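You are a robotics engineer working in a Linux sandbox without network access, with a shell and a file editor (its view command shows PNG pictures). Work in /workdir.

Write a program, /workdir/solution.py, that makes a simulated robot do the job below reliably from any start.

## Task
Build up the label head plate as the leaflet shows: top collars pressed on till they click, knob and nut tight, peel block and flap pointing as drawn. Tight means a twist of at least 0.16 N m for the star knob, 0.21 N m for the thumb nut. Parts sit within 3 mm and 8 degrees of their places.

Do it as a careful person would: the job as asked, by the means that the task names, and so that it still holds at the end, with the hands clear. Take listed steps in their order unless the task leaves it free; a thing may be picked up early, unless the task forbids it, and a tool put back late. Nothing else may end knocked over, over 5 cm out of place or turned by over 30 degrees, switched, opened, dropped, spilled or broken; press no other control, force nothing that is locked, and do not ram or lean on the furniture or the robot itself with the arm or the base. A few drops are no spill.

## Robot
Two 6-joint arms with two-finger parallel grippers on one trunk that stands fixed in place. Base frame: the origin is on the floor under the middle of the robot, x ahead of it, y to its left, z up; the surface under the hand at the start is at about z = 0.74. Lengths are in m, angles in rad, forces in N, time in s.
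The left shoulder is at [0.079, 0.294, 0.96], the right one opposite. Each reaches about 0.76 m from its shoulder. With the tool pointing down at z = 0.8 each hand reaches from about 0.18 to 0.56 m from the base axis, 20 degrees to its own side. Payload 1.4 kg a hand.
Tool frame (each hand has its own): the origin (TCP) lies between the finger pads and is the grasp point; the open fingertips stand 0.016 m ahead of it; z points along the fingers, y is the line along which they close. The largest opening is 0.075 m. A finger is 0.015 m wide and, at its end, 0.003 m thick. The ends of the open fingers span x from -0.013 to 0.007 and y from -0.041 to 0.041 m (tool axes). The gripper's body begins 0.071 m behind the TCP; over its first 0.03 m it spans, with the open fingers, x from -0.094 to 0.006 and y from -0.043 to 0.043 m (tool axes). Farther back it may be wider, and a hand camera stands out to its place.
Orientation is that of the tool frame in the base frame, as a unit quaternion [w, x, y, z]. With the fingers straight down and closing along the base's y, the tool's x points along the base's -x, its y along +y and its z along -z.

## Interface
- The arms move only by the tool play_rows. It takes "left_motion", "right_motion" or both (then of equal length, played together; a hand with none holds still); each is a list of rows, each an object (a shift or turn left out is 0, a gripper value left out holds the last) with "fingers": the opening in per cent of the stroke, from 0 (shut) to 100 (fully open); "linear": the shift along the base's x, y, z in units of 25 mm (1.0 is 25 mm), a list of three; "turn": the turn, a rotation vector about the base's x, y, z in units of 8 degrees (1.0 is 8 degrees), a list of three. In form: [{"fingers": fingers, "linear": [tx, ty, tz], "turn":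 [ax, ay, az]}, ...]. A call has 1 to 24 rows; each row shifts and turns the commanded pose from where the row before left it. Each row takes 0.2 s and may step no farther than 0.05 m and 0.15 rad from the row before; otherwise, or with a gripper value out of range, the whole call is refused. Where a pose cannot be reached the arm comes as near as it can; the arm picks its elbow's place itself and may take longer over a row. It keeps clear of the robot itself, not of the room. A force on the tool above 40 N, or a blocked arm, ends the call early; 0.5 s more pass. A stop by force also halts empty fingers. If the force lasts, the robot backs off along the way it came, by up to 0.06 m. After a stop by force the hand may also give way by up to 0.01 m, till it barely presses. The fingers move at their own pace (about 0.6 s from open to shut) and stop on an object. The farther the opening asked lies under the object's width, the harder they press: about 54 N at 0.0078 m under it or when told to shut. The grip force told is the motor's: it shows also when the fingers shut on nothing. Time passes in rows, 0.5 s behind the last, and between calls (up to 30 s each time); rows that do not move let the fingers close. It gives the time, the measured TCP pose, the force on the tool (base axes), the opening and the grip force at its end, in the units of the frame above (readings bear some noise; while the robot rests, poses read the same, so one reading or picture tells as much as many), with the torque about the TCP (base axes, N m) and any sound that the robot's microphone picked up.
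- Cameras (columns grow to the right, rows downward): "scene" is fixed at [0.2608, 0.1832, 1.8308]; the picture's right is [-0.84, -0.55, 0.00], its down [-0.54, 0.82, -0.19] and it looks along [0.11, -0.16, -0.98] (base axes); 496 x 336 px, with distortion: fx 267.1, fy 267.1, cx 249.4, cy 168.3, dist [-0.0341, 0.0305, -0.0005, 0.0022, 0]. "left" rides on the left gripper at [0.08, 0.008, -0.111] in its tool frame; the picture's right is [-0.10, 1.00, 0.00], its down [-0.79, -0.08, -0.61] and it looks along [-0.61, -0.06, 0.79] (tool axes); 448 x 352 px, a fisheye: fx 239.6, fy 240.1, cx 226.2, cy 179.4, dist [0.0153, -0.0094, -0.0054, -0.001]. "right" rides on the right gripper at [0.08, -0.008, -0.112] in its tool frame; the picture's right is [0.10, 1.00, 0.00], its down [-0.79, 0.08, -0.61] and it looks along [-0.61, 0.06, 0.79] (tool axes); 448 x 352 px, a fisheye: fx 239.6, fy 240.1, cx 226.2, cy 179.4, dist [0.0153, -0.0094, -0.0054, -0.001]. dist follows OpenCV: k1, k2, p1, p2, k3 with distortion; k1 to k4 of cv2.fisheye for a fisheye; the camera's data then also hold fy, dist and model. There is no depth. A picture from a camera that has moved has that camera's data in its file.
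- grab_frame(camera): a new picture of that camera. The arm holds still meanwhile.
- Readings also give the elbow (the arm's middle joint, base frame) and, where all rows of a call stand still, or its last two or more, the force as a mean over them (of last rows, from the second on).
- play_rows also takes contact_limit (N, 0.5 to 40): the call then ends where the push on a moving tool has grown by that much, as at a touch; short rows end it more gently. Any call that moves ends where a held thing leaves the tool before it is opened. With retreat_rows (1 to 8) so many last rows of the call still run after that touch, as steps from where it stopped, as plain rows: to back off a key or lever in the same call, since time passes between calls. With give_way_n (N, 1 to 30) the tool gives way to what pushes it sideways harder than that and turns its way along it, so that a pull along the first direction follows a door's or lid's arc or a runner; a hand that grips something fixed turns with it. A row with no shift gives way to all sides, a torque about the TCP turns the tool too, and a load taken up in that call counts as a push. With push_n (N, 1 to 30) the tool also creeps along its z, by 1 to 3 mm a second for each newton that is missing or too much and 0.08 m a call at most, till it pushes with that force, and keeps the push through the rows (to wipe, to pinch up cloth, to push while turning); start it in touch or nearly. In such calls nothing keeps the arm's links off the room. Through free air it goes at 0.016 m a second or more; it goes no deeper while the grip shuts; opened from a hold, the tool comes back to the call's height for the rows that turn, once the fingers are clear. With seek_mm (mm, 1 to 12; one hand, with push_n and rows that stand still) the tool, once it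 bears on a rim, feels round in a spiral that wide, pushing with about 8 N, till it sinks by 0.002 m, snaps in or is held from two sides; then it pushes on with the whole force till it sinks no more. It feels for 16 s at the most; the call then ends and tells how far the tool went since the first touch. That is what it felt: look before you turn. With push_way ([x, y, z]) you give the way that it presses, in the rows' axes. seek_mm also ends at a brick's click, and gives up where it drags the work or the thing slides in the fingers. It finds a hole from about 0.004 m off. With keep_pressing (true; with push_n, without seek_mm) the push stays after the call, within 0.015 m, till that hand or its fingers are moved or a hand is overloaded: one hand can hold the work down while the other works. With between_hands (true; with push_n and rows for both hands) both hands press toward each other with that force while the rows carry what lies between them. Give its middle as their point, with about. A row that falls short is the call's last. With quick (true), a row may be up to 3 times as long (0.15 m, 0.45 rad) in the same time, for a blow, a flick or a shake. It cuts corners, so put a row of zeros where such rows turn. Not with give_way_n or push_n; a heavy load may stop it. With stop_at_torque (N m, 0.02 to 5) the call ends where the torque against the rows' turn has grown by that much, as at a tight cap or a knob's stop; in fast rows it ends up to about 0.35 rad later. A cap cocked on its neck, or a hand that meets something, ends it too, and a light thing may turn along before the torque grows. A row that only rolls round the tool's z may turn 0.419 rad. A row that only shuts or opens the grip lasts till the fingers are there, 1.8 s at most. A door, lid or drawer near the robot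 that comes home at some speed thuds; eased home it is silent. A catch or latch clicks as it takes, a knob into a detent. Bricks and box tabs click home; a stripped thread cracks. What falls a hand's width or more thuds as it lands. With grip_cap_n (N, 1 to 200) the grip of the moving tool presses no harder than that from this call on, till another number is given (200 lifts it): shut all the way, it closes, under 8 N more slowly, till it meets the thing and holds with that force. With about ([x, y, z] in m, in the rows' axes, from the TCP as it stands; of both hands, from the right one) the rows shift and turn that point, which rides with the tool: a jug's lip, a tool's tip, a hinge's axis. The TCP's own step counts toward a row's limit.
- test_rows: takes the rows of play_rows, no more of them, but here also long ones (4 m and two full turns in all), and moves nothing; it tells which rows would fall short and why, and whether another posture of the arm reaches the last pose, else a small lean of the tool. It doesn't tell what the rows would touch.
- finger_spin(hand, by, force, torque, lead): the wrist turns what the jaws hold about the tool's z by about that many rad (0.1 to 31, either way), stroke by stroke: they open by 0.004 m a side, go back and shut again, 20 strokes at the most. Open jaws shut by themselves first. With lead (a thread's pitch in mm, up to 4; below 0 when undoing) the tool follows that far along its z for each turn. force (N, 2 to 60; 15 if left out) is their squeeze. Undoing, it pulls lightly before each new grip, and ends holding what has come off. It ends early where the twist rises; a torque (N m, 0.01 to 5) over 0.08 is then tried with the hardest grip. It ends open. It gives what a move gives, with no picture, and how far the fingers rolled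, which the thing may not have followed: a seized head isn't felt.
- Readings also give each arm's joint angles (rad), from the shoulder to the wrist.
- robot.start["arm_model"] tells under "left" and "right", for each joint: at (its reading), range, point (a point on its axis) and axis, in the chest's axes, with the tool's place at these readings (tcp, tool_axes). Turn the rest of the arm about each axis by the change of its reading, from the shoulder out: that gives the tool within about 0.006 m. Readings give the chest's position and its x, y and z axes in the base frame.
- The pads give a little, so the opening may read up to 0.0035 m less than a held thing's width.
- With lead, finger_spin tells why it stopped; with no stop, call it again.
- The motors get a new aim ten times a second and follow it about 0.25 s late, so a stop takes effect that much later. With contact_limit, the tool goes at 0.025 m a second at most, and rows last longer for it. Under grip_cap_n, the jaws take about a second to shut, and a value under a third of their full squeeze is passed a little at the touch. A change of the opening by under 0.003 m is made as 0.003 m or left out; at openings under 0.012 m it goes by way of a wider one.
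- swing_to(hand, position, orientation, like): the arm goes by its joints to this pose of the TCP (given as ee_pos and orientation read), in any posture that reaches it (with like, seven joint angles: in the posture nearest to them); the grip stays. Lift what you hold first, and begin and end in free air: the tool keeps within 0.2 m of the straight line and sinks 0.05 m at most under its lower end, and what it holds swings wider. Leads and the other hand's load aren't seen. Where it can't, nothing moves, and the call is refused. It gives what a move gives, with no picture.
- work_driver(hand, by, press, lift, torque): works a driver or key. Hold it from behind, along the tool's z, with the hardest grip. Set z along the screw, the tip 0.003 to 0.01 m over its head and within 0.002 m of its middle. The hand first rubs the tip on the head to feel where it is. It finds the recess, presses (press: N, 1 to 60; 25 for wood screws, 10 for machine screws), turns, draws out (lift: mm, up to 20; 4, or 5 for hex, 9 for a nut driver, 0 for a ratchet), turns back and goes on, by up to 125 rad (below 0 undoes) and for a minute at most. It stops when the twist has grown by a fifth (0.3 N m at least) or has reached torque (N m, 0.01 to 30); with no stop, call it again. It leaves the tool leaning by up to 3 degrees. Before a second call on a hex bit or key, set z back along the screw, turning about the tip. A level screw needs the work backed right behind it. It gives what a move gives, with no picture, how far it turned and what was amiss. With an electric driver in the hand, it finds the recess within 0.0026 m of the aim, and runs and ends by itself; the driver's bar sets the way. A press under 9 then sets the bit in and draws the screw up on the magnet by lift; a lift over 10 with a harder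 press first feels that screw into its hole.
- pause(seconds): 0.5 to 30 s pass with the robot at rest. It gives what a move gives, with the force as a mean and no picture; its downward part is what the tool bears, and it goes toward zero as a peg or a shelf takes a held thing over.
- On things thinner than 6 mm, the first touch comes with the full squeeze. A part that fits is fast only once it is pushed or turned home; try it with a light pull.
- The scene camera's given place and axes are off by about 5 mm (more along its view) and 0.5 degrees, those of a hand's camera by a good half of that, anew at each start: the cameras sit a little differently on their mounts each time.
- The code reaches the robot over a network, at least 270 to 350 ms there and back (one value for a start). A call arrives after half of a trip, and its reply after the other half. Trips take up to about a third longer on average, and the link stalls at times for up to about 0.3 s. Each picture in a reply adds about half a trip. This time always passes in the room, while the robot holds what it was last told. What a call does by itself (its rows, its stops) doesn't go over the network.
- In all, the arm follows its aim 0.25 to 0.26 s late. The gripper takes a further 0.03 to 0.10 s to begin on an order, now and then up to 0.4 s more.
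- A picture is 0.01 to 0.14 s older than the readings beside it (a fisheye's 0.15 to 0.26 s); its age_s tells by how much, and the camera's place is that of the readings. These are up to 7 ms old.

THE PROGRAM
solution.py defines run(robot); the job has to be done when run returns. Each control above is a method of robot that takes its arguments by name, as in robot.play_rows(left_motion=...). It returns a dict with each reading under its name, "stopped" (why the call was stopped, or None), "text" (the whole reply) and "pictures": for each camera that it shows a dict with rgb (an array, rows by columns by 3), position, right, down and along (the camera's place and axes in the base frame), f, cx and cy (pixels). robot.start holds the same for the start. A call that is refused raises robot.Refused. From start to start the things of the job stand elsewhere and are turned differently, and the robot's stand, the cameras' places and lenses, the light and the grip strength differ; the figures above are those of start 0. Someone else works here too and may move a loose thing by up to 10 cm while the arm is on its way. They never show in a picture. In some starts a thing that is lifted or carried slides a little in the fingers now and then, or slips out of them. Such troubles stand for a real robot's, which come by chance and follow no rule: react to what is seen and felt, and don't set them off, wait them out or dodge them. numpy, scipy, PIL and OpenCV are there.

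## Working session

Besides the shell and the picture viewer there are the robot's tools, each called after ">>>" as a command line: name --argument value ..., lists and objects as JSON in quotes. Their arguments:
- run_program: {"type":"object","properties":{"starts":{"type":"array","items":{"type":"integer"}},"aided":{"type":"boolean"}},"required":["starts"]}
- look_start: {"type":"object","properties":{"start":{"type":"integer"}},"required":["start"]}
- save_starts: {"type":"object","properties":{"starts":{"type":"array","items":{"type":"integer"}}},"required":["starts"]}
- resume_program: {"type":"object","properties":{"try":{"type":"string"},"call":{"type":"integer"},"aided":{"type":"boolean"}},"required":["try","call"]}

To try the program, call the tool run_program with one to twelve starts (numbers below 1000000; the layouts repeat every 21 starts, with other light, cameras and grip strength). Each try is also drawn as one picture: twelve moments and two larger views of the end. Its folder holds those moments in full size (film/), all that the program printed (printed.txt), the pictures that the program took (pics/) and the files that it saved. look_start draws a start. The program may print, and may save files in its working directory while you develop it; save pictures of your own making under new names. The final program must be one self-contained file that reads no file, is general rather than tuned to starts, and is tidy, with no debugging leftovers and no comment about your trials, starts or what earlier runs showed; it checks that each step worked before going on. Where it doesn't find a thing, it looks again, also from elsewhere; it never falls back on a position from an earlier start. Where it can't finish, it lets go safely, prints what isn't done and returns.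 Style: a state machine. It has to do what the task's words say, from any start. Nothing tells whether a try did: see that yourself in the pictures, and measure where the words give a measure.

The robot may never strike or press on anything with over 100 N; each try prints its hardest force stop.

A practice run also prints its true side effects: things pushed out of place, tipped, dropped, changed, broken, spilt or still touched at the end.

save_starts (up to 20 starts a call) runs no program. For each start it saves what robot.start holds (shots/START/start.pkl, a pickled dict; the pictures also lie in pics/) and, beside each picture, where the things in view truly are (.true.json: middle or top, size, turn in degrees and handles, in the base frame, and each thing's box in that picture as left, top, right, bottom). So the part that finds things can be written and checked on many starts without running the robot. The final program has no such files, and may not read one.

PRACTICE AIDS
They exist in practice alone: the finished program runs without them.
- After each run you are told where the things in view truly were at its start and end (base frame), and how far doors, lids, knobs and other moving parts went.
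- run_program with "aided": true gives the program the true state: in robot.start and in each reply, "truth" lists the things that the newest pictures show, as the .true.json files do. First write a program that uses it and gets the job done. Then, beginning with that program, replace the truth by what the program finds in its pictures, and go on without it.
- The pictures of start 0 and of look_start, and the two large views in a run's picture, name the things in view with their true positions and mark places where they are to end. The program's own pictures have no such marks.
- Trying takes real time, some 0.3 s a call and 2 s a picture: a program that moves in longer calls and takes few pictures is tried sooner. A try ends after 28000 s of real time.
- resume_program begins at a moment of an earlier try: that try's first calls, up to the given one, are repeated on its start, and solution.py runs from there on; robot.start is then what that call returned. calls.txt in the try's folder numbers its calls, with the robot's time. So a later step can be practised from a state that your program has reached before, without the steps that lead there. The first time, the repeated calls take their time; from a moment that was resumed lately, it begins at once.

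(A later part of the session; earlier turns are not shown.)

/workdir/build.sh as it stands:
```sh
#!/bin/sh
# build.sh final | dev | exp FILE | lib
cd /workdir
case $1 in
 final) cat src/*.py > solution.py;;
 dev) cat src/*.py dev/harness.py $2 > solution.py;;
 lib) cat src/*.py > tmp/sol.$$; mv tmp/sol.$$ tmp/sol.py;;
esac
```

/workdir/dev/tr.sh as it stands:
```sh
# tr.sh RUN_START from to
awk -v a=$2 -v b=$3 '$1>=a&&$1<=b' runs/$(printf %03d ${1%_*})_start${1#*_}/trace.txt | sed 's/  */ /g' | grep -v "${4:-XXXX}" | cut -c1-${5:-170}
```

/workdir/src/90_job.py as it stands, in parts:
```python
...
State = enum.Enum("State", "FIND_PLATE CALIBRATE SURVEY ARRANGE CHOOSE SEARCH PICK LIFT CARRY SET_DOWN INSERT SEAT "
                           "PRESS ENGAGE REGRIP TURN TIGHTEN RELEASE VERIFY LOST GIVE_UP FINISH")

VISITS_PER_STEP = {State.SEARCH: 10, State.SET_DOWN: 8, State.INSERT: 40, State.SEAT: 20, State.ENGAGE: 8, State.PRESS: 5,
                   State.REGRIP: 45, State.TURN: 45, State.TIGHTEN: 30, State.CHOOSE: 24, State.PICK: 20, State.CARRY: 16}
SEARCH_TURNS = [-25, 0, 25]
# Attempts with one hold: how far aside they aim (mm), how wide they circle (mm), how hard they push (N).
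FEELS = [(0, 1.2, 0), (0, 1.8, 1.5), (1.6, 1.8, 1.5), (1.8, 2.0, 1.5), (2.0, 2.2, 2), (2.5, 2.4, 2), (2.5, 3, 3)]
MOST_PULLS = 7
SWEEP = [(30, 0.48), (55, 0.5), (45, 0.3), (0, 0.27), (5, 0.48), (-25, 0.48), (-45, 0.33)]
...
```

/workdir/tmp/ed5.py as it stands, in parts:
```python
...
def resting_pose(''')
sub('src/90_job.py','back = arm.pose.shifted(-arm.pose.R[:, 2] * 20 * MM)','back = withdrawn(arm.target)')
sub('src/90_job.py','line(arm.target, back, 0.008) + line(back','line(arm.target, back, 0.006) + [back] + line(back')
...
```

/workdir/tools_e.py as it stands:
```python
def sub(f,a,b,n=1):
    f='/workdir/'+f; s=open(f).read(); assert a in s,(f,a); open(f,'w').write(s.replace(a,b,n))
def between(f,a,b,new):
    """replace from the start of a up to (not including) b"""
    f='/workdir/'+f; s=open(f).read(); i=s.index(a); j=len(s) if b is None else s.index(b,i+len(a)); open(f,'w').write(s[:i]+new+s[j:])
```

View /workdir/runs/034_start39/film.png

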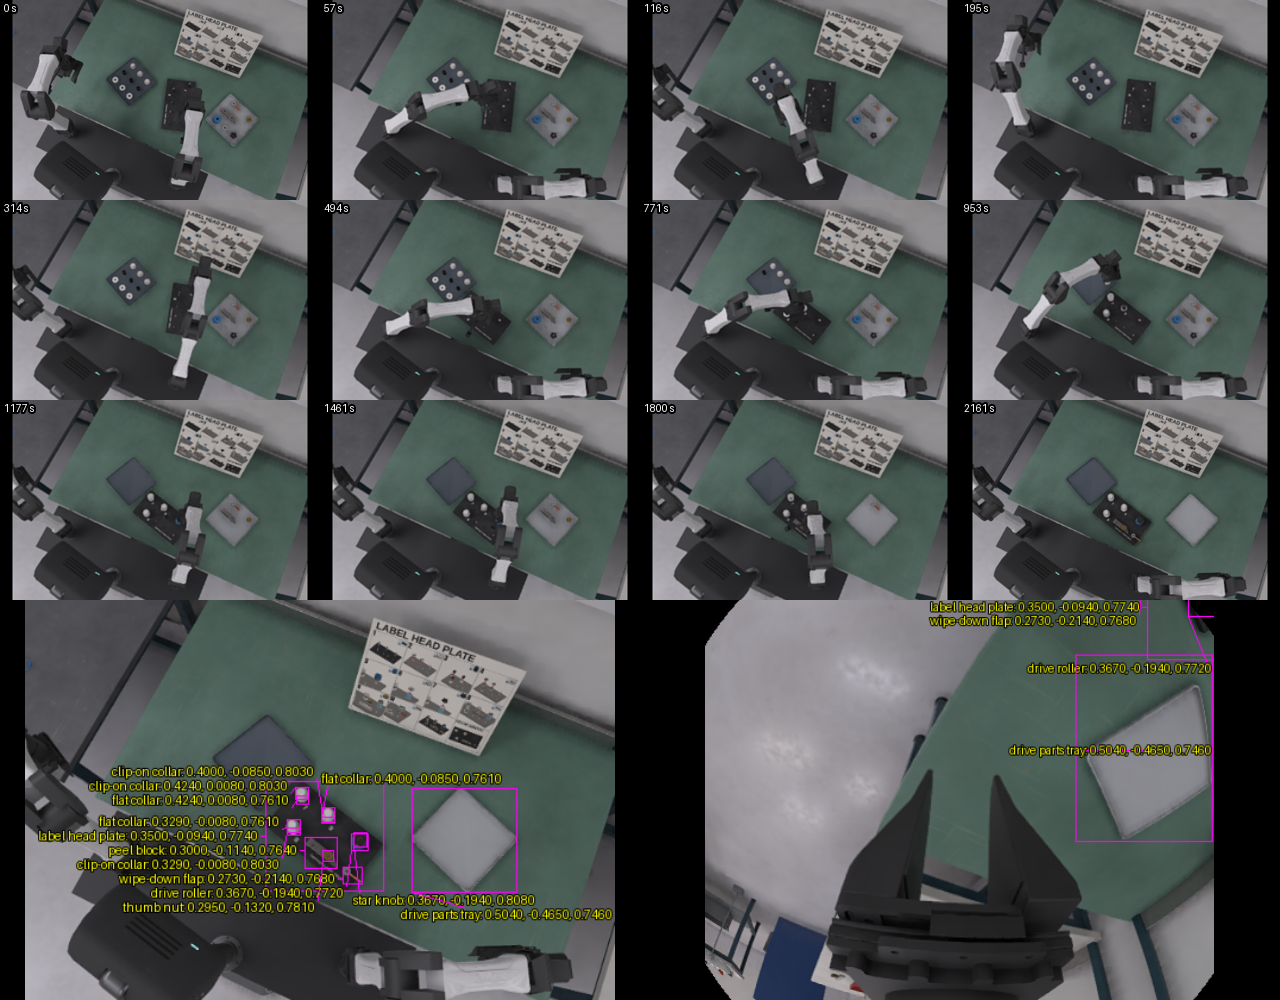

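```bash
cd /workdir; grep -h "drag\|STOPPED" runs/034_start39/trace.txt runs/034_start24/trace.txt | cut -c1-170; sh dev/tr.sh 34_39 100 200 "xxx" 120 | head -70; sh dev/tr.sh 34_39 930 960 "see" 150
```

```text
  98  244   drag right [-22.  46.  30.] [ 30. -52.   0.] [ 455.7 -157.6  755.2] -163 -> [ 488.6 -204.1  754.9] -176
 118  277   drag right [-78. -42.  30.] [-103.9   60.     0. ] [ 486.4 -196.3  755. ] -176 -> [ 417.  -149.9  755.3] -153
 135  305   drag right [ -4. -44.  15.] [ 30. -52.   0.] [ 420.3 -153.1  755.2] -154 -> [ 451.2 -200.6  755.1] -165
 153  336   drag right [-118.   46.   30.] [-31.1 115.9   0. ] [ 447.6 -197.2  755.1] -165 -> [ 420.3 -134.4  755.1] -140
 179  378   drag right [-118.   46.   30.] [-207.8  120.     0. ] [ 422.4 -137.5  755.1] -140 -> [ 282.9 -100.5  755.4] -90
 202  413   drag right [-22.  46.  30.] [60.  0.  0.] [ 287.3 -101.2  755.3] -90 -> [337.4 -92.1 754.9] -106
 216  437   drag right [ -4. -44.  15.] [ 26. -15.   0.] [333.  -89.  754.9] -105 -> [ 356.5 -104.7  755.3] -105
 744 1566   STOPPED stopped in row 19 (right hand): the held thing left the tool; the commanded pose is now the measured one
 110  271   drag right [ -4. -44.  15.] [-105.   181.9    0. ] [ 374.1 -165.6  755.3] -6 -> [292.   -1.2 755.2] -41
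 125  308   STOPPED stopped in row 13 (left hand): the arm was blocked; the commanded pose is now the measured one
 128  315   STOPPED stopped in row 23 (left hand): the arm was blocked; the commanded pose is now the measured one
 132  321   drag left [-22.  46.  30.] [ 84.9 -84.9   0. ] [294.8  -4.6 755.2] -41 -> [ 396.7 -105.3  755. ] -74
 152  377   STOPPED stopped in row 9 (left hand): the arm was blocked; the commanded pose is now the measured one
 160  391   drag left [-78. -42.  30.] [-52.  30.   0.] [ 396.5 -104.1  755. ] -73 -> [338.8 -76.5 753.8] -69
 101 247 see r plate T n119 q1.00 s2.7 err[-0.6 -3.3 0. ] yaw0.2 lean0/0
 101 247 ARRANGE flat collar 2 
 104 252 see r plate T n89 q1.00 s0.6 err[-0.4 -3.1 0.1] yaw0.2 lean0/0
 109 262 see r plate T n73 q0.99 s2.9 err[-3.8 0. 0.3] yaw0.1 lean0/0
 112 266 see r plate T n72 q1.00 s3.5 err[-2.1 -1.1 0.2] yaw0.3 lean0/0
 115 270 see r plate T n73 q1.00 s3.2 err[-2. -1.9 0.3] yaw0.5 lean0/0
 118 277 drag right [-78. -42. 30.] [-103.9 60. 0. ] [ 486.4 -196.3 755. ] -176 -> [ 417. -149.9 755.3] -153
 118 277 FIND_PLATE flat collar 3 
 121 281 see r plate T n124 q1.00 s1.3 err[ 1.3 -5.1 0.2] yaw0.2 lean0/0
 121 281 ARRANGE flat collar 3 
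 124 286 see r plate T n107(111) q1.00 s1.5 err[ 0.8 -4.4 0.1] yaw0.3 lean0/0
 129 294 see r plate T n61 q1.00 s1.1 err[ 6. -8.1 0.2] yaw-0.7 lean0/0
 132 298 see r plate T n61 q0.98 s1.2 err[ 6.2 -9.6 0.1] yaw-0.1 lean0/0
 135 305 drag right [ -4. -44. 15.] [ 30. -52. 0.] [ 420.3 -153.1 755.2] -154 -> [ 451.2 -200.6 755.1] -165
 135 305 FIND_PLATE flat collar 4 
 138 309 see r plate T n112 q1.00 s1.3 err[ 2.6 -6.2 0.1] yaw0.0 lean0/0
 138 309 ARRANGE flat collar 4 
 140 314 see r plate T n75 q1.00 s0.9 err[ 2.2 -6.4 0.1] yaw-0.0 lean0/0
 145 322 see r plate T n66 q1.00 s2.8 err[-0.4 -2.3 0.2] yaw0.1 lean0/0
 147 326 see r plate T n63 q1.00 s1.8 err[-0.2 -2.7 0.1] yaw0.0 lean0/0
 150 329 see r plate T n55(66) q1.00 s1.6 err[ 0.3 -2.4 0.1] yaw0.5 lean0/0
 153 336 drag right [-118. 46. 30.] [-31.1 115.9 0. ] [ 447.6 -197.2 755.1] -165 -> [ 420.3 -134.4 755.1] -140
 153 336 FIND_PLATE flat collar 5 
 156 340 see r plate T n118 q1.00 s1.0 err[ 2.4 -5.5 0.1] yaw0.5 lean0/0
 156 340 ARRANGE flat collar 5 
 159 346 see r plate T n65(75) q1.00 s2.3 err[ 2.8 -6.3 0.1] yaw0.3 lean0/0
 164 355 see r plate T n50(66) q1.00 s2.3 err[-3.3 -4.4 0.3] yaw0.6 lean0/0
 167 359 see r plate T n42(67) q1.00 s1.5 err[-3.4 -6.1 0.1] yaw0.4 lean0/0
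 170 363 see r plate T n61(72) q1.00 s2.7 err[-1.4 -7. 0.3] yaw0.4 lean0/0
 173 367 see r plate T n64(72) q1.00 s2.7 err[-0.4 -6.7 0.4] yaw1.0 lean0/0
 176 371 see r plate T n63(72) q1.00 s2.9 err[-0.1 -7.5 0.4] yaw0.3 lean0/0
 179 378 drag right [-118. 46. 30.] [-207.8 120. 0. ] [ 422.4 -137.5 755.1] -140 -> [ 282.9 -100.5 755.4] -90
 179 378 FIND_PLATE flat collar 6 
 182 382 see r plate T n122(150) q1.00 s1.7 err[ 4.3 -8.2 0.3] yaw-0.2 lean0/0
 182 382 ARRANGE flat collar 6 
 185 386 see r plate T n96(113) q1.00 s0.8 err[ 4.1 -8.6 0.2] yaw-0.2 lean0/0
 190 395 see r plate T n93 q1.00 s2.0 err[ 6.3 -10.2 -0.2] yaw0.2 lean0/0
 193 399 see r plate T n76(94) q1.00 s2.6 err[ 7.2 -10.3 -0.1] yaw-0.2 lean0/0
 196 402 see r plate T n68(93) q1.00 s1.0 err[ 6.6 -10.6 -0.2] yaw-0.5 lean0/0
 199 405 see r plate T n62(93) q1.00 s1.0 err[ 7.4 -10.1 -0.1] yaw0.1 lean0/0
 930 2066 sits True n63 q0.87 s0.3 c0.5 share 1.00 z0.3 err[ 3.9 -6.4 0. ] yaw0.0 lean0/0
 930 2066 CHOOSE flap 1 
 930 2066 PICK flap 1 right tilt28 swing48 [ 593.6 -445.7 744. ]
 934 2075 stock flap
 940 2086 close True gap20.7 [ 0. -0. 10.3]
 940 2086 LIFT flap 1 
 943 2089 CARRY flap 1 
 943 2089 SET_DOWN flap 1 
 949 2104 CHOOSE flap 2 
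 949 2104 PICK flap 2 right tilt0 swing5 [ 493.7 -266.7 740. ]
 952 2109 stock flap
 959 2120 close True gap20.7 [ 1.1 -0. 10. ]
 959 2120 LIFT flap 2 
```

```bash
cd /workdir; python - <<'E'
from tools_e import *
sub('src/90_job.py','MOST_PULLS = 7','MOST_PULLS = 10')
between('src/90_job.py','VISITS_PER_STEP = ','SEARCH_TURNS','''VISITS_PER_STEP = {State.FIND_PLATE: 40, State.ARRANGE: 30, State.CHOOSE: 24, State.SEARCH: 10, State.PICK: 20,
                   State.LIFT: 20, State.CARRY: 20, State.SET_DOWN: 10, State.INSERT: 40, State.SEAT: 20,
                   State.PRESS: 5, State.ENGAGE: 8, State.REGRIP: 45, State.TURN: 45, State.TIGHTEN: 30}
''')
E
./build.sh dev dev/e_rec.py; grep -h "RESULT" runs/029_start*/trace.txt | cut -c1-100
```

```text
 242  533 RESULT guide roller True 1 time 53 setdowns 0 searches 1
 318  695 RESULT clip-on collar True 1 time 115 setdowns 1 searches 2
 367  793 RESULT star knob True 1 time 49 setdowns 0 searches 1
 414  890 RESULT thumb nut True 127 time 52 setdowns 0 searches 1
 586 1274 RESULT flap False None time 337 setdowns 5 searches 6
 766 1758 RESULT peel block False None time 449 setdowns 5 searches 6
 808 1846 RESULT drive roller True 1 time 50 setdowns 0 searches 1
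 891 2024 RESULT flat collar True 0 time 122 setdowns 1 searches 2
1087 2487 RESULT clamp disc False None time 408 setdowns 5 searches 6
 250  593 RESULT guide roller True 1 time 144 setdowns 1 searches 2
 296  692 RESULT clip-on collar True 0 time 53 setdowns 0 searches 1
 527 1417 RESULT star knob True 1 time 674 setdowns 1 searches 3
 597 1584 RESULT thumb nut True 1 time 121 setdowns 1 searches 2
 647 1689 RESULT flap True 0 time 58 setdowns 0 searches 1
 812 2169 RESULT peel block False None time 424 setdowns 5 searches 6
 848 2253 RESULT drive roller True 1 time 51 setdowns 0 searches 1
 967 2543 RESULT flat collar True 2 time 122 setdowns 1 searches 2
1034 2710 RESULT clamp disc True 179 time 112 setdowns 1 searches 2
 178  414 RESULT guide roller True 0 time 47 setdowns 0 searches 1
 224  514 RESULT clip-on collar True 1 time 57 setdowns 0 searches 1
 294  675 RESULT star knob True 1 time 111 setdowns 1 searches 2
 344  778 RESULT thumb nut True 180 time 56 setdowns 0 searches 1
 426  955 RESULT flap True 179 time 127 setdowns 1 searches 2
 578 1350 RESULT peel block True 0 time 343 setdowns 3 searches 4
 664 1534 RESULT drive roller True 179 time 125 setdowns 1 searches 2
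 710 1642 RESULT flat collar True 1 time 53 setdowns 0 searches 1
 760 1748 RESULT clamp disc True 0 time 52 setdowns 0 searches 1
 287  653 RESULT guide roller True 1 time 123 setdowns 1 searches 2
 328  748 RESULT clip-on collar True 1 time 54 setdowns 0 searches 1
 372  853 RESULT star knob True 1 time 50 setdowns 0 searches 1
 421  972 RESULT thumb nut True 46 time 71 setdowns 0 searches 1
 471 1078 RESULT flap True 1 time 60 setdowns 0 searches 1
 645 1519 RESULT peel block False None time 393 setdowns 3 searches 6
 681 1602 RESULT drive roller True 1 time 51 setdowns 0 searches 1
 807 1901 RESULT flat collar True 179 time 248 setdowns 3 searches 4
 895 2117 RESULT clamp disc True 179 time 163 setdowns 0 searches 3
```

>>> run_program --starts '[2,5,9,10]' --aided true

```text
start 2: the program ran to its end; ended at 4283 s after 1540 calls; force stops 0; side effects: none; picture: runs/035_start2/film.png
truly, at the start (base frame, m): label head plate middle [0.424, -0.135, 0.774], turned -139.0 degrees; flat collar middle [0.456, 0.263, 0.75], turned -107.0 degrees; guide roller middle [0.522, 0.243, 0.757], turned -107.0 degrees; flat collar middle [0.438, 0.199, 0.75], turned -107.0 degrees; guide roller middle [0.503, 0.18, 0.757], turned -107.0 degrees; flat collar middle [0.419, 0.136, 0.75], turned -107.0 degrees; guide roller middle [0.484, 0.117, 0.757], turned -107.0 degrees; drive roller middle [0.453, -0.375, 0.761], turned -114.0 degrees; clamp disc middle [0.427, -0.436, 0.748], turned -114.0 degrees; peel block middle [0.501, -0.435, 0.753], turned -114.0 degrees; wipe-down flap middle [0.565, -0.453, 0.757], turned -114.0 degrees; clip-on collar middle [0.587, 0.224, 0.753], turned -17.0 degrees; clip-on collar middle [0.568, 0.161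, 0.753], turned -17.0 degrees; clip-on collar middle [0.549, 0.097, 0.753], turned -17.0 degrees; star knob middle [0.402, -0.492, 0.753], turned -24.0 degrees; thumb nut middle [0.521, -0.549, 0.752], turned -24.0 degrees
truly, at the end (base frame, m): label head plate middle [0.351, -0.094, 0.774], turned -98.0 degrees; flat collar middle [0.484, 0.245, 0.75], turned -176.0 degrees; guide roller middle [0.522, 0.243, 0.757], turned -107.0 degrees; flat collar middle [0.438, 0.199, 0.75], turned -107.0 degrees; guide roller middle [0.5, -0.022, 0.753], turned -69.0 degrees; flat collar middle [0.425, 0.144, 0.75], turned -110.0 degrees; guide roller middle [0.505, 0.178, 0.757], turned -100.0 degrees; drive roller middle [0.439, -0.383, 0.761], turned -25.0 degrees; clamp disc middle [0.428, -0.441, 0.748], turned 28.0 degrees; peel block middle [0.241, -0.727, 0.749], turned 148.0 degrees; wipe-down flap middle [0.298, -0.573, 0.753], turned 149.0 degrees; clip-on collar middle [0.587, 0.224, 0.753], turned -17.0 degrees; clip-on collar middle [0.426, 0.354, 0.749], turned 140.0 degrees; clip-on collar middle [0.549, 0.097, 0.753], turned -17.0 degrees; star knob middle [0.467, -0.165, 0.758], turned -173.0 degrees; thumb nut middle [0.473, -0.274, 0.748], turned -27.0 degrees
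calls 1541 pics 776 t 4282.7 real 3313

start 5: the program ran to its end; ended at 2556 s after 1009 calls; force stops 0; side effects: rp roller2 on the floor; picture: runs/035_start5/film.png
truly, at the start (base frame, m): label head plate middle [0.52, -0.035, 0.774], turned -82.0 degrees; flat collar middle [0.472, 0.381, 0.75], turned -118.0 degrees; guide roller middle [0.532, 0.349, 0.757], turned -118.0 degrees; flat collar middle [0.441, 0.322, 0.75], turned -118.0 degrees; guide roller middle [0.501, 0.291, 0.757], turned -118.0 degrees; flat collar middle [0.41, 0.264, 0.75], turned -118.0 degrees; guide roller middle [0.47, 0.232, 0.757], turned -118.0 degrees; drive roller middle [0.437, -0.291, 0.761], turned -83.0 degrees; clamp disc middle [0.444, -0.357, 0.748], turned -83.0 degrees; peel block middle [0.509, -0.319, 0.753], turned -83.0 degrees; wipe-down flap middle [0.573, -0.302, 0.757], turned -83.0 degrees; clip-on collar middle [0.592, 0.317, 0.753], turned -28.0 degrees; clip-on collar middle [0.561, 0.259, 0.753], turned -28.0 degrees; clip-on collar middle [0.53, 0.2, 0.753], turned -28.0 degrees; star knob middle [0.452, -0.419, 0.753], turned 7.0 degrees; thumb nut middle [0.583, -0.407, 0.752], turned 7.0 degrees
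truly, at the end (base frame, m): label head plate middle [0.357, 0.007, 0.774], turned -92.0 degrees; flat collar middle [0.473, 0.38, 0.75], turned -141.0 degrees; guide roller middle [0.532, 0.349, 0.757], turned -118.0 degrees; flat collar middle [0.441, 0.322, 0.75], turned -118.0 degrees; guide roller middle [0.47, 0.231, 0.757], turned -114.0 degrees; flat collar middle [0.41, 0.264, 0.75], turned -118.0 degrees; drive roller middle [0.436, -0.29, 0.761], turned -86.0 degrees; clamp disc middle [0.445, -0.357, 0.748], turned 174.0 degrees; peel block middle [0.507, -0.318, 0.753], turned -83.0 degrees; wipe-down flap middle [0.575, -0.299, 0.757], turned -83.0 degrees; clip-on collar middle [0.592, 0.317, 0.753], turned -28.0 degrees; clip-on collar middle [0.561, 0.259, 0.753], turned -28.0 degrees; clip-on collar middle [0.394, 0.401, 0.749], turned -14.0 degrees; star knob middle [0.451, -0.421, 0.753], turned -137.0 degrees; thumb nut middle [0.371, -0.496, 0.748], turned 158.0 degrees
calls 1010 pics 502 t 2556.1 real 2031

start 9: the program ran to its end; ended at 3206 s after 1234 calls; force stops 0; side effects: none; picture: runs/035_start9/film.png
truly, at the start (base frame, m): label head plate middle [0.573, 0.031, 0.774], turned -11.0 degrees; flat collar middle [0.502, 0.375, 0.75], turned -101.0 degrees; guide roller middle [0.568, 0.361, 0.757], turned -101.0 degrees; flat collar middle [0.489, 0.31, 0.75], turned -101.0 degrees; guide roller middle [0.555, 0.296, 0.757], turned -101.0 degrees; flat collar middle [0.475, 0.245, 0.75], turned -101.0 degrees; guide roller middle [0.542, 0.232, 0.757], turned -101.0 degrees; drive roller middle [0.44, -0.281, 0.761], turned -57.0 degrees; clamp disc middle [0.476, -0.337, 0.748], turned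 -57.0 degrees; peel block middle [0.517, -0.275, 0.753], turned -57.0 degrees; wipe-down flap middle [0.568, -0.231, 0.757], turned -57.0 degrees; clip-on collar middle [0.635, 0.348, 0.753], turned -11.0 degrees; clip-on collar middle [0.622, 0.283, 0.753], turned -11.0 degrees; clip-on collar middle [0.609, 0.218, 0.753], turned -11.0 degrees; star knob middle [0.509, -0.389, 0.753], turned 33.0 degrees; thumb nut middle [0.623, -0.321, 0.752], turned 33.0 degrees
truly, at the end (base frame, m): 
calls 1235 pics 586 t 3205.8 real 2444

start 10: the program ran to its end; ended at 2854 s after 1123 calls; force stops 0; side effects: none; picture: runs/035_start10/film.png
truly, at the start (base frame, m): label head plate middle [0.334, -0.187, 0.774], turned -15.0 degrees; flat collar middle [0.408, 0.176, 0.75], turned -76.0 degrees; guide roller middle [0.474, 0.193, 0.757], turned -76.0 degrees; flat collar middle [0.424, 0.112, 0.75], turned -76.0 degrees; guide roller middle [0.49, 0.129, 0.757], turned -76.0 degrees; flat collar middle [0.441, 0.048, 0.75], turned -76.0 degrees; guide roller middle [0.507, 0.065, 0.757], turned -76.0 degrees; drive roller middle [0.356, -0.431, 0.761], turned -101.0 degrees; clamp disc middle [0.343, -0.496, 0.748], turned -101.0 degrees; peel block middle [0.416, -0.479, 0.753], turned -101.0 degrees; wipe-down flap middle [0.482, -0.483, 0.757], turned -101.0 degrees; clip-on collar middle [0.54, 0.21, 0.753], turned 14.0 degrees; clip-on collar middle [0.556, 0.146, 0.753], turned 14.0 degrees; clip-on collar middle [0.573, 0.082, 0.753], turned 14.0 degrees; star knob middle [0.331, -0.556, 0.753], turned -11.0 degrees; thumb nut middle [0.46, -0.586, 0.752], turned -11.0 degrees
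truly, at the end (base frame, m): label head plate middle [0.421, -0.116, 0.774], turned -37.0 degrees; flat collar middle [0.409, 0.177, 0.75], turned 65.0 degrees; guide roller middle [0.365, 0.091, 0.753], turned -152.0 degrees; flat collar middle [0.427, 0.115, 0.75], turned -76.0 degrees; guide roller middle [0.467, 0.153, 0.757], turned -78.0 degrees; flat collar middle [0.443, 0.051, 0.75], turned -76.0 degrees; guide roller middle [0.509, 0.068, 0.757], turned -76.0 degrees; drive roller middle [0.357, -0.432, 0.761], turned -100.0 degrees; clamp disc middle [0.345, -0.5, 0.748], turned -61.0 degrees; peel block middle [0.601, -0.244, 0.749], turned -41.0 degrees; wipe-down flap middle [0.294, 0.147, 0.747], turned -85.0 degrees; clip-on collar middle [0.45, 0.275, 0.749], turned 164.0 degrees; clip-on collar middle [0.561, 0.149, 0.753], turned 14.0 degrees; clip-on collar middle [0.577, 0.083, 0.753], turned 15.0 degrees; star knob middle [0.332, -0.558, 0.753], turned 132.0 degrees; thumb nut middle [0.46, -0.59, 0.752], turned 85.0 degrees
calls 1124 pics 568 t 2853.5 real 2287
```

```bash
cd /workdir; for s in 2 5 9 10; do echo == $s; grep -h "DROP\|RESULT\|STOPPED\|Traceback" runs/035_start$s/trace.txt | cut -c1-150; done
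```

```text
== 2
 184  411 DROP guide roller from [445.3  72.7 865.7] to [461. 100. 756.] tilt 90 on plate False
 263  618 RESULT guide roller True 1 time 207 setdowns 1 searches 2
 282  661 DROP clip-on collar from [436.3  35.8 863.7] to [548.  27. 749.] tilt 180 on plate False
 498 1254 RESULT clip-on collar False None time 594 setdowns 5 searches 6
 513 1289 DROP star knob from [ 394.5 -347.2  864.5] to [ 429. -357.  762.] tilt 90 on plate False
 826 2326 RESULT star knob False None time 1037 setdowns 3 searches 6
 844 2362 DROP thumb nut from [ 404.9 -331.5  858.4] to [ 445. -348.  758.] tilt 90 on plate False
 970 2678 RESULT thumb nut True 1 time 316 setdowns 1 searches 3
1027 2838 DROP flap from [ 365.7 -265.4  862.5] to [ 301. -274.  753.] tilt 0 on plate False
1062 2930 RESULT flap True 1 time 92 setdowns 0 searches 1
1093 3001 DROP peel block from [ 367.  -206.6  859.1] to [ 339. -208.  764.] tilt 180 on plate True
1292 3651 RESULT peel block False None time 650 setdowns 5 searches 6
1307 3683 DROP drive roller from [ 414.5 -304.6  862.2] to [ 225. -291.  762.] tilt 90 on plate False
1402 3920 RESULT drive roller True 179 time 237 setdowns 1 searches 2
1424 3974 DROP flat collar from [426.7  53.6 863.6] to [442.  31. 761.] tilt 0 on plate True
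1458 4064 RESULT flat collar True 1 time 90 setdowns 0 searches 1
1482 4118 DROP clamp disc from [ 415.  -379.6  863.6] to [ 410. -422.  748.] tilt 0 on plate False
1532 4262 RESULT clamp disc True 1 time 144 setdowns 0 searches 1
== 5
 160  375 DROP guide roller from [420.8 130.9 862.3] to [501. 291. 757.] tilt 0 on plate False
 233  591 RESULT guide roller True 1 time 216 setdowns 0 searches 1
 254  633 DROP clip-on collar from [436.3 134.4 864.1] to [442. 145. 764.] tilt 0 on plate True
 286  717 RESULT clip-on collar True 0 time 85 setdowns 0 searches 1
 308  770 DROP star knob from [ 421.1 -194.8  864.4] to [ 415. -205.  758.] tilt 90 on plate False
 384  966 RESULT star knob True 1 time 196 setdowns 1 searches 2
 408 1012 DROP thumb nut from [ 494.3 -285.9  863.4] to [ 482. -325.  752.] tilt 0 on plate False
 520 1292   STOPPED stopped in row 6 (right hand): the held thing left the tool; the commanded pose is now the measured one
 601 1496 RESULT thumb nut False None time 484 setdowns 4 searches 6
 621 1535 DROP flap from [ 390.4 -161.1  862.8] to [360. -30. 768.] tilt 180 on plate True
 669 1657 RESULT flap True 179 time 122 setdowns 0 searches 1
 690 1701   STOPPED stopped in row 5 (right hand): the held thing left the tool; the commanded pose is now the measured one
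 693 1704 DROP peel block from [ 514.9 -314.8  872.5] to [ 503. -317.  753.] tilt 0 on plate False
 752 1929 RESULT peel block True 2 time 225 setdowns 0 searches 2
 774 1976 DROP drive roller from [ 419.  -194.3  860.8] to [ 475. -177.  762.] tilt 90 on plate False
 890 2262 RESULT drive roller True 179 time 286 setdowns 2 searches 3
 913 2314 DROP flat collar from [423.7 152.1 864.4] to [434. 142. 761.] tilt 0 on plate True
 943 2397 RESULT flat collar True 0 time 83 setdowns 0 searches 1
 970 2454 DROP clamp disc from [ 439.6 -298.2  862.7] to [ 478. -353.  748.] tilt 180 on plate False
1001 2536 RESULT clamp disc True 179 time 82 setdowns 0 searches 1
== 9
  89  233   STOPPED stopped in row 12 (right hand): the arm was blocked; the commanded pose is now the measured one
  92  240   STOPPED stopped in row 22 (right hand): the arm was blocked; the commanded pose is now the measured one
  95  247   STOPPED stopped in row 21 (right hand): the arm was blocked; the commanded pose is now the measured one
 133  326   STOPPED stopped in row 13 (left hand): the arm was blocked; the commanded pose is now the measured one
 135  332   STOPPED stopped in row 22 (left hand): the arm was blocked; the commanded pose is now the measured one
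 190  429   STOPPED stopped in row 11 (left hand): the arm was blocked; the commanded pose is now the measured one
 193  436   STOPPED stopped in row 19 (left hand): the arm was blocked; the commanded pose is now the measured one
 250  568 DROP guide roller from [412.7 190.7 861.4] to [464. 188. 752.] tilt 90 on plate False
 317  744 RESULT guide roller True 179 time 176 setdowns 1 searches 2
 343  797 DROP clip-on collar from [382.4 169.6 862.7] to None tilt None on plate None
 531 1326 RESULT clip-on collar False None time 530 setdowns 5 searches 6
 546 1363 DROP star knob from [ 452.7 -224.2  862.9] to None tilt None on plate None
 617 1554 RESULT star knob True None time 191 setdowns 1 searches 2
 637 1599 DROP thumb nut from [ 502.6 -205.   863.2] to None tilt None on plate None
 672 1688 RESULT thumb nut True None time 89 setdowns 0 searches 1
 698 1741 DROP flap from [ 380.8 -118.5  861.7] to None tilt None on plate None
 736 1837 RESULT flap True None time 96 setdowns 0 searches 1
 762 1896 DROP peel block from [ 444.8 -194.2  851.3] to None tilt None on plate None
 841 2160 RESULT peel block True None time 264 setdowns 1 searches 2
 842 2164   STOPPED short row 6 (row 6: the arm can't take that pose from this posture; short by 0.008 m and 0.017 rad)
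 864 2219 DROP drive roller from [ 424.1 -227.2  862. ] to None tilt None on plate None
 961 2474 RESULT drive roller True None time 255 setdowns 1 searches 2
1021 2626 DROP flat collar from [456.9 283.  863.2] to None tilt None on plate None
1110 2872 RESULT flat collar True None time 247 setdowns 1 searches 2
1132 2926 DROP clamp disc from [ 470.4 -250.5  863.2] to None tilt None on plate None
1226 3182 RESULT clamp disc True None time 256 setdowns 1 searches 2
== 10
 125  295   STOPPED stopped in row 12 (left hand): the arm was blocked; the commanded pose is now the measured one
 128  301   STOPPED stopped in row 18 (left hand): the arm was blocked; the commanded pose is now the measured one
 191  435 DROP guide roller from [366.4  60.3 864.3] to [365.  91. 753.] tilt 0 on plate False
 226  516 RESULT guide roller True 1 time 81 setdowns 0 searches 1
 244  555 DROP clip-on collar from [491.7 166.8 864.1] to [558. 147. 753.] tilt 0 on plate False
 333  800 RESULT clip-on collar True 1 time 245 setdowns 1 searches 2
 358  851 DROP star knob from [ 427.8 -220.8  862.4] to [ 452. -196.  764.] tilt 0 on plate True
 394  938 RESULT star knob True 1 time 87 setdowns 0 searches 1
 419  988 DROP thumb nut from [ 413.5 -425.2  860. ] to [ 392. -407.  752.] tilt 180 on plate False
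 479 1142 RESULT thumb nut True 179 time 155 setdowns 0 searches 2
 503 1190 DROP flap from [ 424.3 -295.5  864.9] to [ 441. -221.  757.] tilt 92 on plate False
 645 1580   STOPPED short row 18 (row 18: the arm would meet the robot's body; short by 0.005 m and 0.122 rad)
 710 1733 RESULT flap False None time 543 setdowns 5 searches 6
 733 1779 DROP peel block from [ 359.4 -264.7  858.8] to [ 379. -218.  767.] tilt 90 on plate True
 912 2350 RESULT peel block False None time 571 setdowns 1 searches 6
 931 2383 DROP drive roller from [ 430.7 -293.4  859.7] to [ 393. -271.  757.] tilt 180 on plate False
 962 2464 RESULT drive roller True 179 time 81 setdowns 0 searches 1
 986 2521 DROP flat collar from [398.8 132.1 863.1] to [427. 115. 750.] tilt 0 on plate False
1019 2606 RESULT flat collar True 179 time 85 setdowns 0 searches 1
1044 2660 DROP clamp disc from [ 506.1 -171.4  863.8] to [ 518. -187.  759.] tilt 0 on plate True
1114 2830 RESULT clamp disc True 1 time 170 setdowns 0 searches 2
```

```bash
cd /workdir; sh dev/tr.sh 35_2 282 500 "see . plate [^|]*$" 150 | sed 's/see . plate [^|]*|/see/'
```

```text
 282 661 DROP clip-on collar from [436.3 35.8 863.7] to [548. 27. 749.] tilt 180 on plate False
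 282 661 LOST clip-on collar 1 
 283 664 SEARCH clip-on collar 1 
 292 684 strays 3 0.92[550.2 28.3 747.7] l180 0.92[550. 28.4 747.9] l180
 301 713 strays 6 0.91[549.5 27.6 748.9] l180 0.91[549.5 27.7 748.9] l180
 301 713 cpu 15
 301 713 CHOOSE clip-on collar 1 
 301 713 PICK clip-on collar 1 right tilt48 swing30 [549.5 27.6 758.4]
 307 744 see clip- T n117 q0.89 s0.7 c0.3 err[ 1.2 1.2 19.3] yaw0.0 lean179/180
 310 748 see clip- T n118 q0.85 s1.8 c0.3 err[ 0.9 1.4 19.4] yaw0.0 lean178/180
 313 752 see clip- T n120 q0.81 s1.2 c1.0 err[ 0.6 1.2 19.7] yaw0.0 lean179/180
 315 756 close True gap34.7 [ 1.2 -0. 9.2]
 315 756 LIFT clip-on collar 1 
 318 759 see clip- T n95 q0.80 s0.9 c0.5/n96 q0.86 s2.5 c0.4 err[ 1.4 1.6 19.5] yaw-0
 318 759 SET_DOWN clip-on collar 1 
 322 771 see clip- T n95 q0.85 s1.1 c0.2 err[ 6.5 -6.1 11.4] yaw-0.0 lean97/96
 325 779 SEARCH clip-on collar 2 
 337 813 strays 3 1.00[253.9 171.7 747.7] l180 0.97[253.9 171.8 747.1] l180
 346 843 strays 6 1.00[254.3 171.9 747.8] l180 1.00[254.3 171.9 747.4] l180
 346 843 cpu 21
 346 843 CHOOSE clip-on collar 2 
 346 843 PICK clip-on collar 2 right tilt48 swing15 [254.3 171.9 757.3]
 353 878 see clip- T n116 q0.87 s1.1 c0.2 err[-1.2 -1.3 19. ] yaw-0.0 lean179/180
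 356 882 see clip- T n118 q0.81 s1.5 c0.7 err[-1.3 -0.8 19. ] yaw0.0 lean179/180
 359 886 see clip- T n120 q0.88 s0.8 c1.0 err[-1.3 -1.1 19.3] yaw0.0 lean179/180
 361 890 close True gap33.7 [-1.4 -0. 9.4]
 361 890 LIFT clip-on collar 2 
 364 893 see clip- T n93 q0.76 s1.0 c0.9/n95 q0.68 s1.2 c0.8 err[-0.2 -0.7 19.7] yaw-0.0 le
 364 893 SET_DOWN clip-on collar 2 
 368 906 see clip- T n94 q0.66 s0.7 c0.3/n93 q0.60 s1.8 c0.2 err[ 6.1 -10.1 10.9] yaw0.0 l
 371 914 SEARCH clip-on collar 3 
 384 950 strays 3 1.05[282.5 198.6 748. ] l180 1.05[282.5 198.6 747.7] l180
 393 981 strays 6 1.04[283.1 198.1 747.8] l179 1.04[283. 198.1 747.8] l180
 393 981 cpu 23
 393 981 CHOOSE clip-on collar 3 
 393 981 PICK clip-on collar 3 left tilt48 swing-62 [283. 198.1 757.3]
 396 1001 see clip- T n117 q0.91 s1.2 c0.3 err[-1.3 -3.9 19.6] yaw-0.0 lean179/180
 399 1005 see clip- T n119 q0.78 s1.9 c0.6/n119 q0.78 s0.7 c0.6 err[-1.3 -3.8 19.9]
 402 1009 see clip- T n121 q0.74 s0.9 c1.0/n121 q0.75 s0.7 c1.0 err[-1.3 -3.5 20.1] 
 404 1013 close True gap34.0 [ 0.4 -0. 9. ]
 404 1013 LIFT clip-on collar 3 
 407 1016 see clip- T n92 q0.77 s1.7 c0.7/n93 q0.80 s1.8 c0.7 err[-1.3 -3.8 20. ] ya
 407 1016 SET_DOWN clip-on collar 3 
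 412 1032 see clip- T n92 q0.87 s0.9 c0.3 err[-4.8 7.6 10.1] yaw-0.0 lean92/91
 415 1040 SEARCH clip-on collar 4 
 426 1064 strays 3 0.94[432.4 329.3 748.3] l173 0.82[431.5 329.1 749. ] l180
 435 1095 strays 6 0.98[431.1 329.7 749. ] l180 0.98[431.1 329.7 749. ] l180
 435 1095 cpu 18
 435 1095 CHOOSE clip-on collar 4 
 435 1095 PICK clip-on collar 4 left tilt48 swing-46 [431.1 329.7 758.5]
 438 1110 see clip- T n117 q0.90 s0.8 c0.1 err[-1.8 -1.4 19.5] yaw0.0 lean179/180
 441 1114 see clip- T n119 q0.87 s1.1 c0.3 err[-1.9 -1.4 19.5] yaw0.0 lean179/180
 444 1118 see clip- T n121 q0.81 s1.3 c0.9 err[-1.9 -1.3 19.7] yaw-0.0 lean179/180
 446 1123 close True gap34.0 [-1. 0. 8.8]
 446 1123 LIFT clip-on collar 4 
 449 1126 see clip- T n92 q0.85 s1.0 c0.6 err[-0.6 -1.1 19.5] yaw0.0 lean179/180
 449 1126 SET_DOWN clip-on collar 4 
 453 1139 see clip- T n92 q0.75 s0.4 c0.3/n92 q0.77 s0.2 c0.3 err[-6.1 8. 9.2] yaw0.0 lea
 457 1149 SEARCH clip-on collar 5 
 468 1172 strays 3 0.88[419.5 339.9 751.7] l119 0.86[419.5 339.9 751.5] l119
 477 1202 strays 6 0.88[418.2 340.2 752.6] l119 0.87[418.2 340.2 752.6] l119
 477 1202 cpu 15
 477 1202 CHOOSE clip-on collar 5 
 477 1202 PICK clip-on collar 5 left tilt42 swing91 [417.1 348.5 757.2]
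 481 1222 see clip- T n122 q0.84 s1.1 c1.5 err[-4.5 8.5 14. ] yaw-0.0 lean118/117
 484 1225 see clip- F n122 q0.85 s0.8 c1.9 err[-4.5 8.5 14. ] yaw-0.0 lean118/117
 487 1229 see clip- F n120 q0.81 s1.1 c2.2 err[-4.5 8.5 14. ] yaw-0.0 lean118/117
 488 1232 close True gap34.0 [-0.3 0. 9.6]
 488 1232 LIFT clip-on collar 5 
 491 1235 see clip- T n92 q0.71 s0.9 c1.7/n92 q0.71 s0.6 c1.7 err[-4.8 9.3 15.1] yaw-0.0 
 491 1235 SET_DOWN clip-on collar 5 
 495 1246 see clip- T n92 q0.84 s1.2 c0.5 err[-4.5 3.6 3.3] yaw-0.0 lean36/37
 498 1254 RESULT clip-on collar False None time 594 setdowns 5 searches 6
 498 1254 CHOOSE star knob 1 
 498 1254 PICK star knob 1 right tilt0 swing0 [ 405.5 -496.2 744. ]
```

```bash
cd /workdir; sh dev/tr.sh 35_2 513 830 "see . plate [^|]*$" 260 | sed 's/see . plate [^|]*|/see/' | cut -c1-150
```

```text
 513 1289 DROP star knob from [ 394.5 -347.2 864.5] to [ 429. -357. 762.] tilt 90 on plate False
 513 1289 LOST star knob 1 
 514 1292 SEARCH star knob 1 
 523 1312 strays 3 
 527 1330 strays 1 
 530 1340 strays 1 
 533 1350 strays 1 0.78[ 265.5 -161.2 777.5] l93 0.73[ 265. -164.7 777.2] l93
 542 1379 strays 3 
 544 1397 strays 1 0.71[ 261.3 -198.9 777.3] l93 0.63[ 264.3 -175.4 778.9] l92
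 554 1422 strays 3 
 557 1439 strays 1 0.73[ 436.8 -365.2 760.7] l91 0.63[ 495.8 -390.6 766.1] l121
 566 1463 strays 3 
 569 1479 strays 1 0.66[ 461.3 -351.2 765.7] l59
 578 1502 strays 3 
 581 1519 strays 1 
 586 1533 strays 1 
 589 1544 strays 1 0.69[ 267.7 -149.8 773.9] l92 0.68[ 264.2 -177. 773. ] l93
 601 1586 strays 3 
 607 1614 strays 1 
 609 1626 strays 1 
 611 1633 strays 1 
 614 1644 strays 1 0.74[497.7 566.2 787. ] l57 0.57[493.7 562. 794.7] l53
 623 1668 strays 3 
 627 1687 strays 1 0.62[404.9 642.7 762.4] l124 0.58[316.5 635.8 792.9] l49
 636 1713 strays 3 
 636 1713 cpu 165
 636 1713 CHOOSE star knob 1 
 636 1713 SEARCH star knob 2 
 649 1756 strays 3 
 652 1775 strays 1 
 652 1775 stock flar flar flar guer guer guer clar clar drer clsc peck thut flap
 655 1788 strays 1 
 655 1788 stock flar flar guer guer guer clar clar drer clsc peck thut flap
 658 1800 strays 1 0.74[ 266. -161.2 773.8] l93
 667 1829 strays 3 
 667 1829 stock flar flar guer guer guer clar clar drer clsc peck thut flap
 669 1850 strays 1 0.69[ 261.5 -198.3 776.2] l92 0.64[ 264.4 -175. 778.4] l92
 678 1876 strays 3 
 678 1876 stock flar flar guer guer guer clar clar drer clsc peck thut flap
 680 1895 strays 1 0.73[ 436.1 -364.7 761.9] l90
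 689 1920 strays 3 
 689 1920 stock flar flar guer guer guer clar clar drer clsc peck thut flap
 691 1939 strays 1 0.78[ 463. -349.9 762.6] l58 0.57[ 421.5 -370. 763.4] l88
 701 1963 strays 3 
 701 1963 stock flar flar guer guer guer clar clar drer clsc stob peck thut
 701 1963 cpu 113
 701 1963 CHOOSE star knob 2 
 701 1963 PICK star knob 1 right tilt0 swing-60 [ 442.9 -341.9 744. ]
 704 1985 stock flar flar guer guer guer clar clar drer clsc peck thut
 704 1985 CHOOSE star knob 3 
 704 1985 SEARCH star knob 3 
 713 2008 strays 3 0.56[ 437.2 -362.5 753.7] l0
 723 2042 strays 6 0.66[ 436.2 -364. 762.2] l90
 723 2042 cpu 20
 723 2042 CHOOSE star knob 4 
 723 2042 PICK star knob 2 right tilt18 swing-37 [ 443.8 -369.9 762.2]
 726 2058 see star T n81 q0.68 s0.6 c1.1/n81 q0.68 s0.6 c1.0 err[ 14.7 -13.3 9.3] yaw0.3 lean88/90
 728 2062 see star T n81 q0.66 s0.6 c1.0/n80 q0.64 s0.6 c0.9 err[ 14.7 -13.5 9.1] yaw0.4 lean89/90
 731 2065 see star T n82 q0.70 s0.7 c0.9/n82 q0.69 s0.5 c0.9 err[ 14.6 -13.5 9.1] yaw0.4 lean89/90
 732 2068 close True gap35.6 [ 0.5 -0. 9.9]
 732 2068 LIFT star knob 1 
 734 2070 see star T n70 q0.74 s3.2 c1.1/n70 q0.74 s2.6 c1.0 err[ 15.8 -13.2 8.9] yaw3.8 lean88/91
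 734 2070 SET_DOWN star knob 1 
 738 2081 see star T n70 q0.80 s1.0 c0.6/n70 q0.80 s0.8 c0.6 err[-0.5 -9.6 -4.3] yaw-2.0 lean29/149
 741 2090 SEARCH star knob 4 
 752 2114 strays 3 0.91[ 351.4 -581.3 749. ] l180 0.91[ 351.4 -581.3 749. ] l180
 762 2146 strays 6 0.89[ 351.4 -581.7 749. ] l180 0.89[ 351.4 -581.7 749. ] l180
 762 2146 cpu 23
 762 2146 CHOOSE star knob 5 
 762 2146 PICK star knob 3 right tilt48 swing0 [ 350.1 -581.9 758.5]
 766 2168 see star T n123 q0.61 s0.6 c0.9/n123 q0.62 s0.6 c0.9 err[ 4.9 -2.5 18.7] yaw-0.2 lean179/180
 769 2172 see star T n123 q0.55 s1.6 c1.7/n123 q0.57 s1.3 c1.7 err[ 4.7 -2. 19.4] yaw-0.4 lean179/180
 772 2176 see star F n123 q0.58 s1.1 c2.7/n116 q0.61 s0.5 c2.9 err[ 4.7 -2. 19.4] yaw-0.4 lean179/180
 773 2179 close True gap35.3 [ 3.2 -0. 13.2]
 773 2179 LIFT star knob 2 
 776 2182 see star T n110 q0.58 s1.8 c1.6/n112 q0.55 s1.3 c1.6 err[ 6.3 -3. 19.8] yaw0.1 lean179/179
 776 2182 SET_DOWN star knob 2 
 780 2194 see star T n110 q0.55 s0.9 c1.2/n112 q0.52 s1.0 c1.4 err[-0.1 -9.5 6.6] yaw2.6 lean89/88
 784 2204 SEARCH star knob 5 
 794 2230 strays 3 0.94[ 480.2 -153.3 749. ] l180 0.94[ 480.3 -153.1 748.2] l180
 804 2266 strays 6 0.88[ 480.7 -154.7 749.5] l180 0.88[ 480.7 -154.7 749.5] l180
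 804 2266 cpu 25
 804 2266 CHOOSE star knob 6 
 804 2266 PICK star knob 4 right tilt48 swing61 [ 479.5 -155.2 759. ]
 808 2288 see star T n125 q0.66 s0.8 c0.5/n125 q0.66 s0.7 c0.5 err[ 2.8 -0.9 19. ] yaw0.6 lean178/180
 811 2292 see star F n124 q0.58 s1.2 c2.2/n124 q0.62 s0.9 c2.1 err[ 2.8 -0.9 19. ] yaw0.6 lean178/180
 814 2295 see star F n124 q0.57 s2.1 c3.8/n125 q0.53 s1.7 c3.7 err[ 2.8 -0.9 19. ] yaw0.6 lean178/180
 816 2300 close True gap35.6 [ 4.2 0. 13.3]
 816 2300 LIFT star knob 3 
 819 2303 see star F n114 q0.60 s4.7 c2.2/n112 q0.49 s1.4 c3.0 err[ 1.9 -0.9 18.1] yaw0.5 lean178/179
 819 2303 SET_DOWN star knob 3 
 823 2317 see star F n113 q0.65 s1.6 c2.5/n113 q0.66 s1.1 c2.5 err[ 4.3 -8.9 10.1] yaw0.4 lean93/92
 826 2326 RESULT star knob False None time 1037 setdowns 3 searches 6
 826 2326 CHOOSE thumb nut 1 
 826 2326 PICK thumb nut 1 right tilt16 swing0 [ 527.5 -552.3 744. ]
 829 2334 stock flar flar guer guer guer clar clar drer clsc peck thut
```

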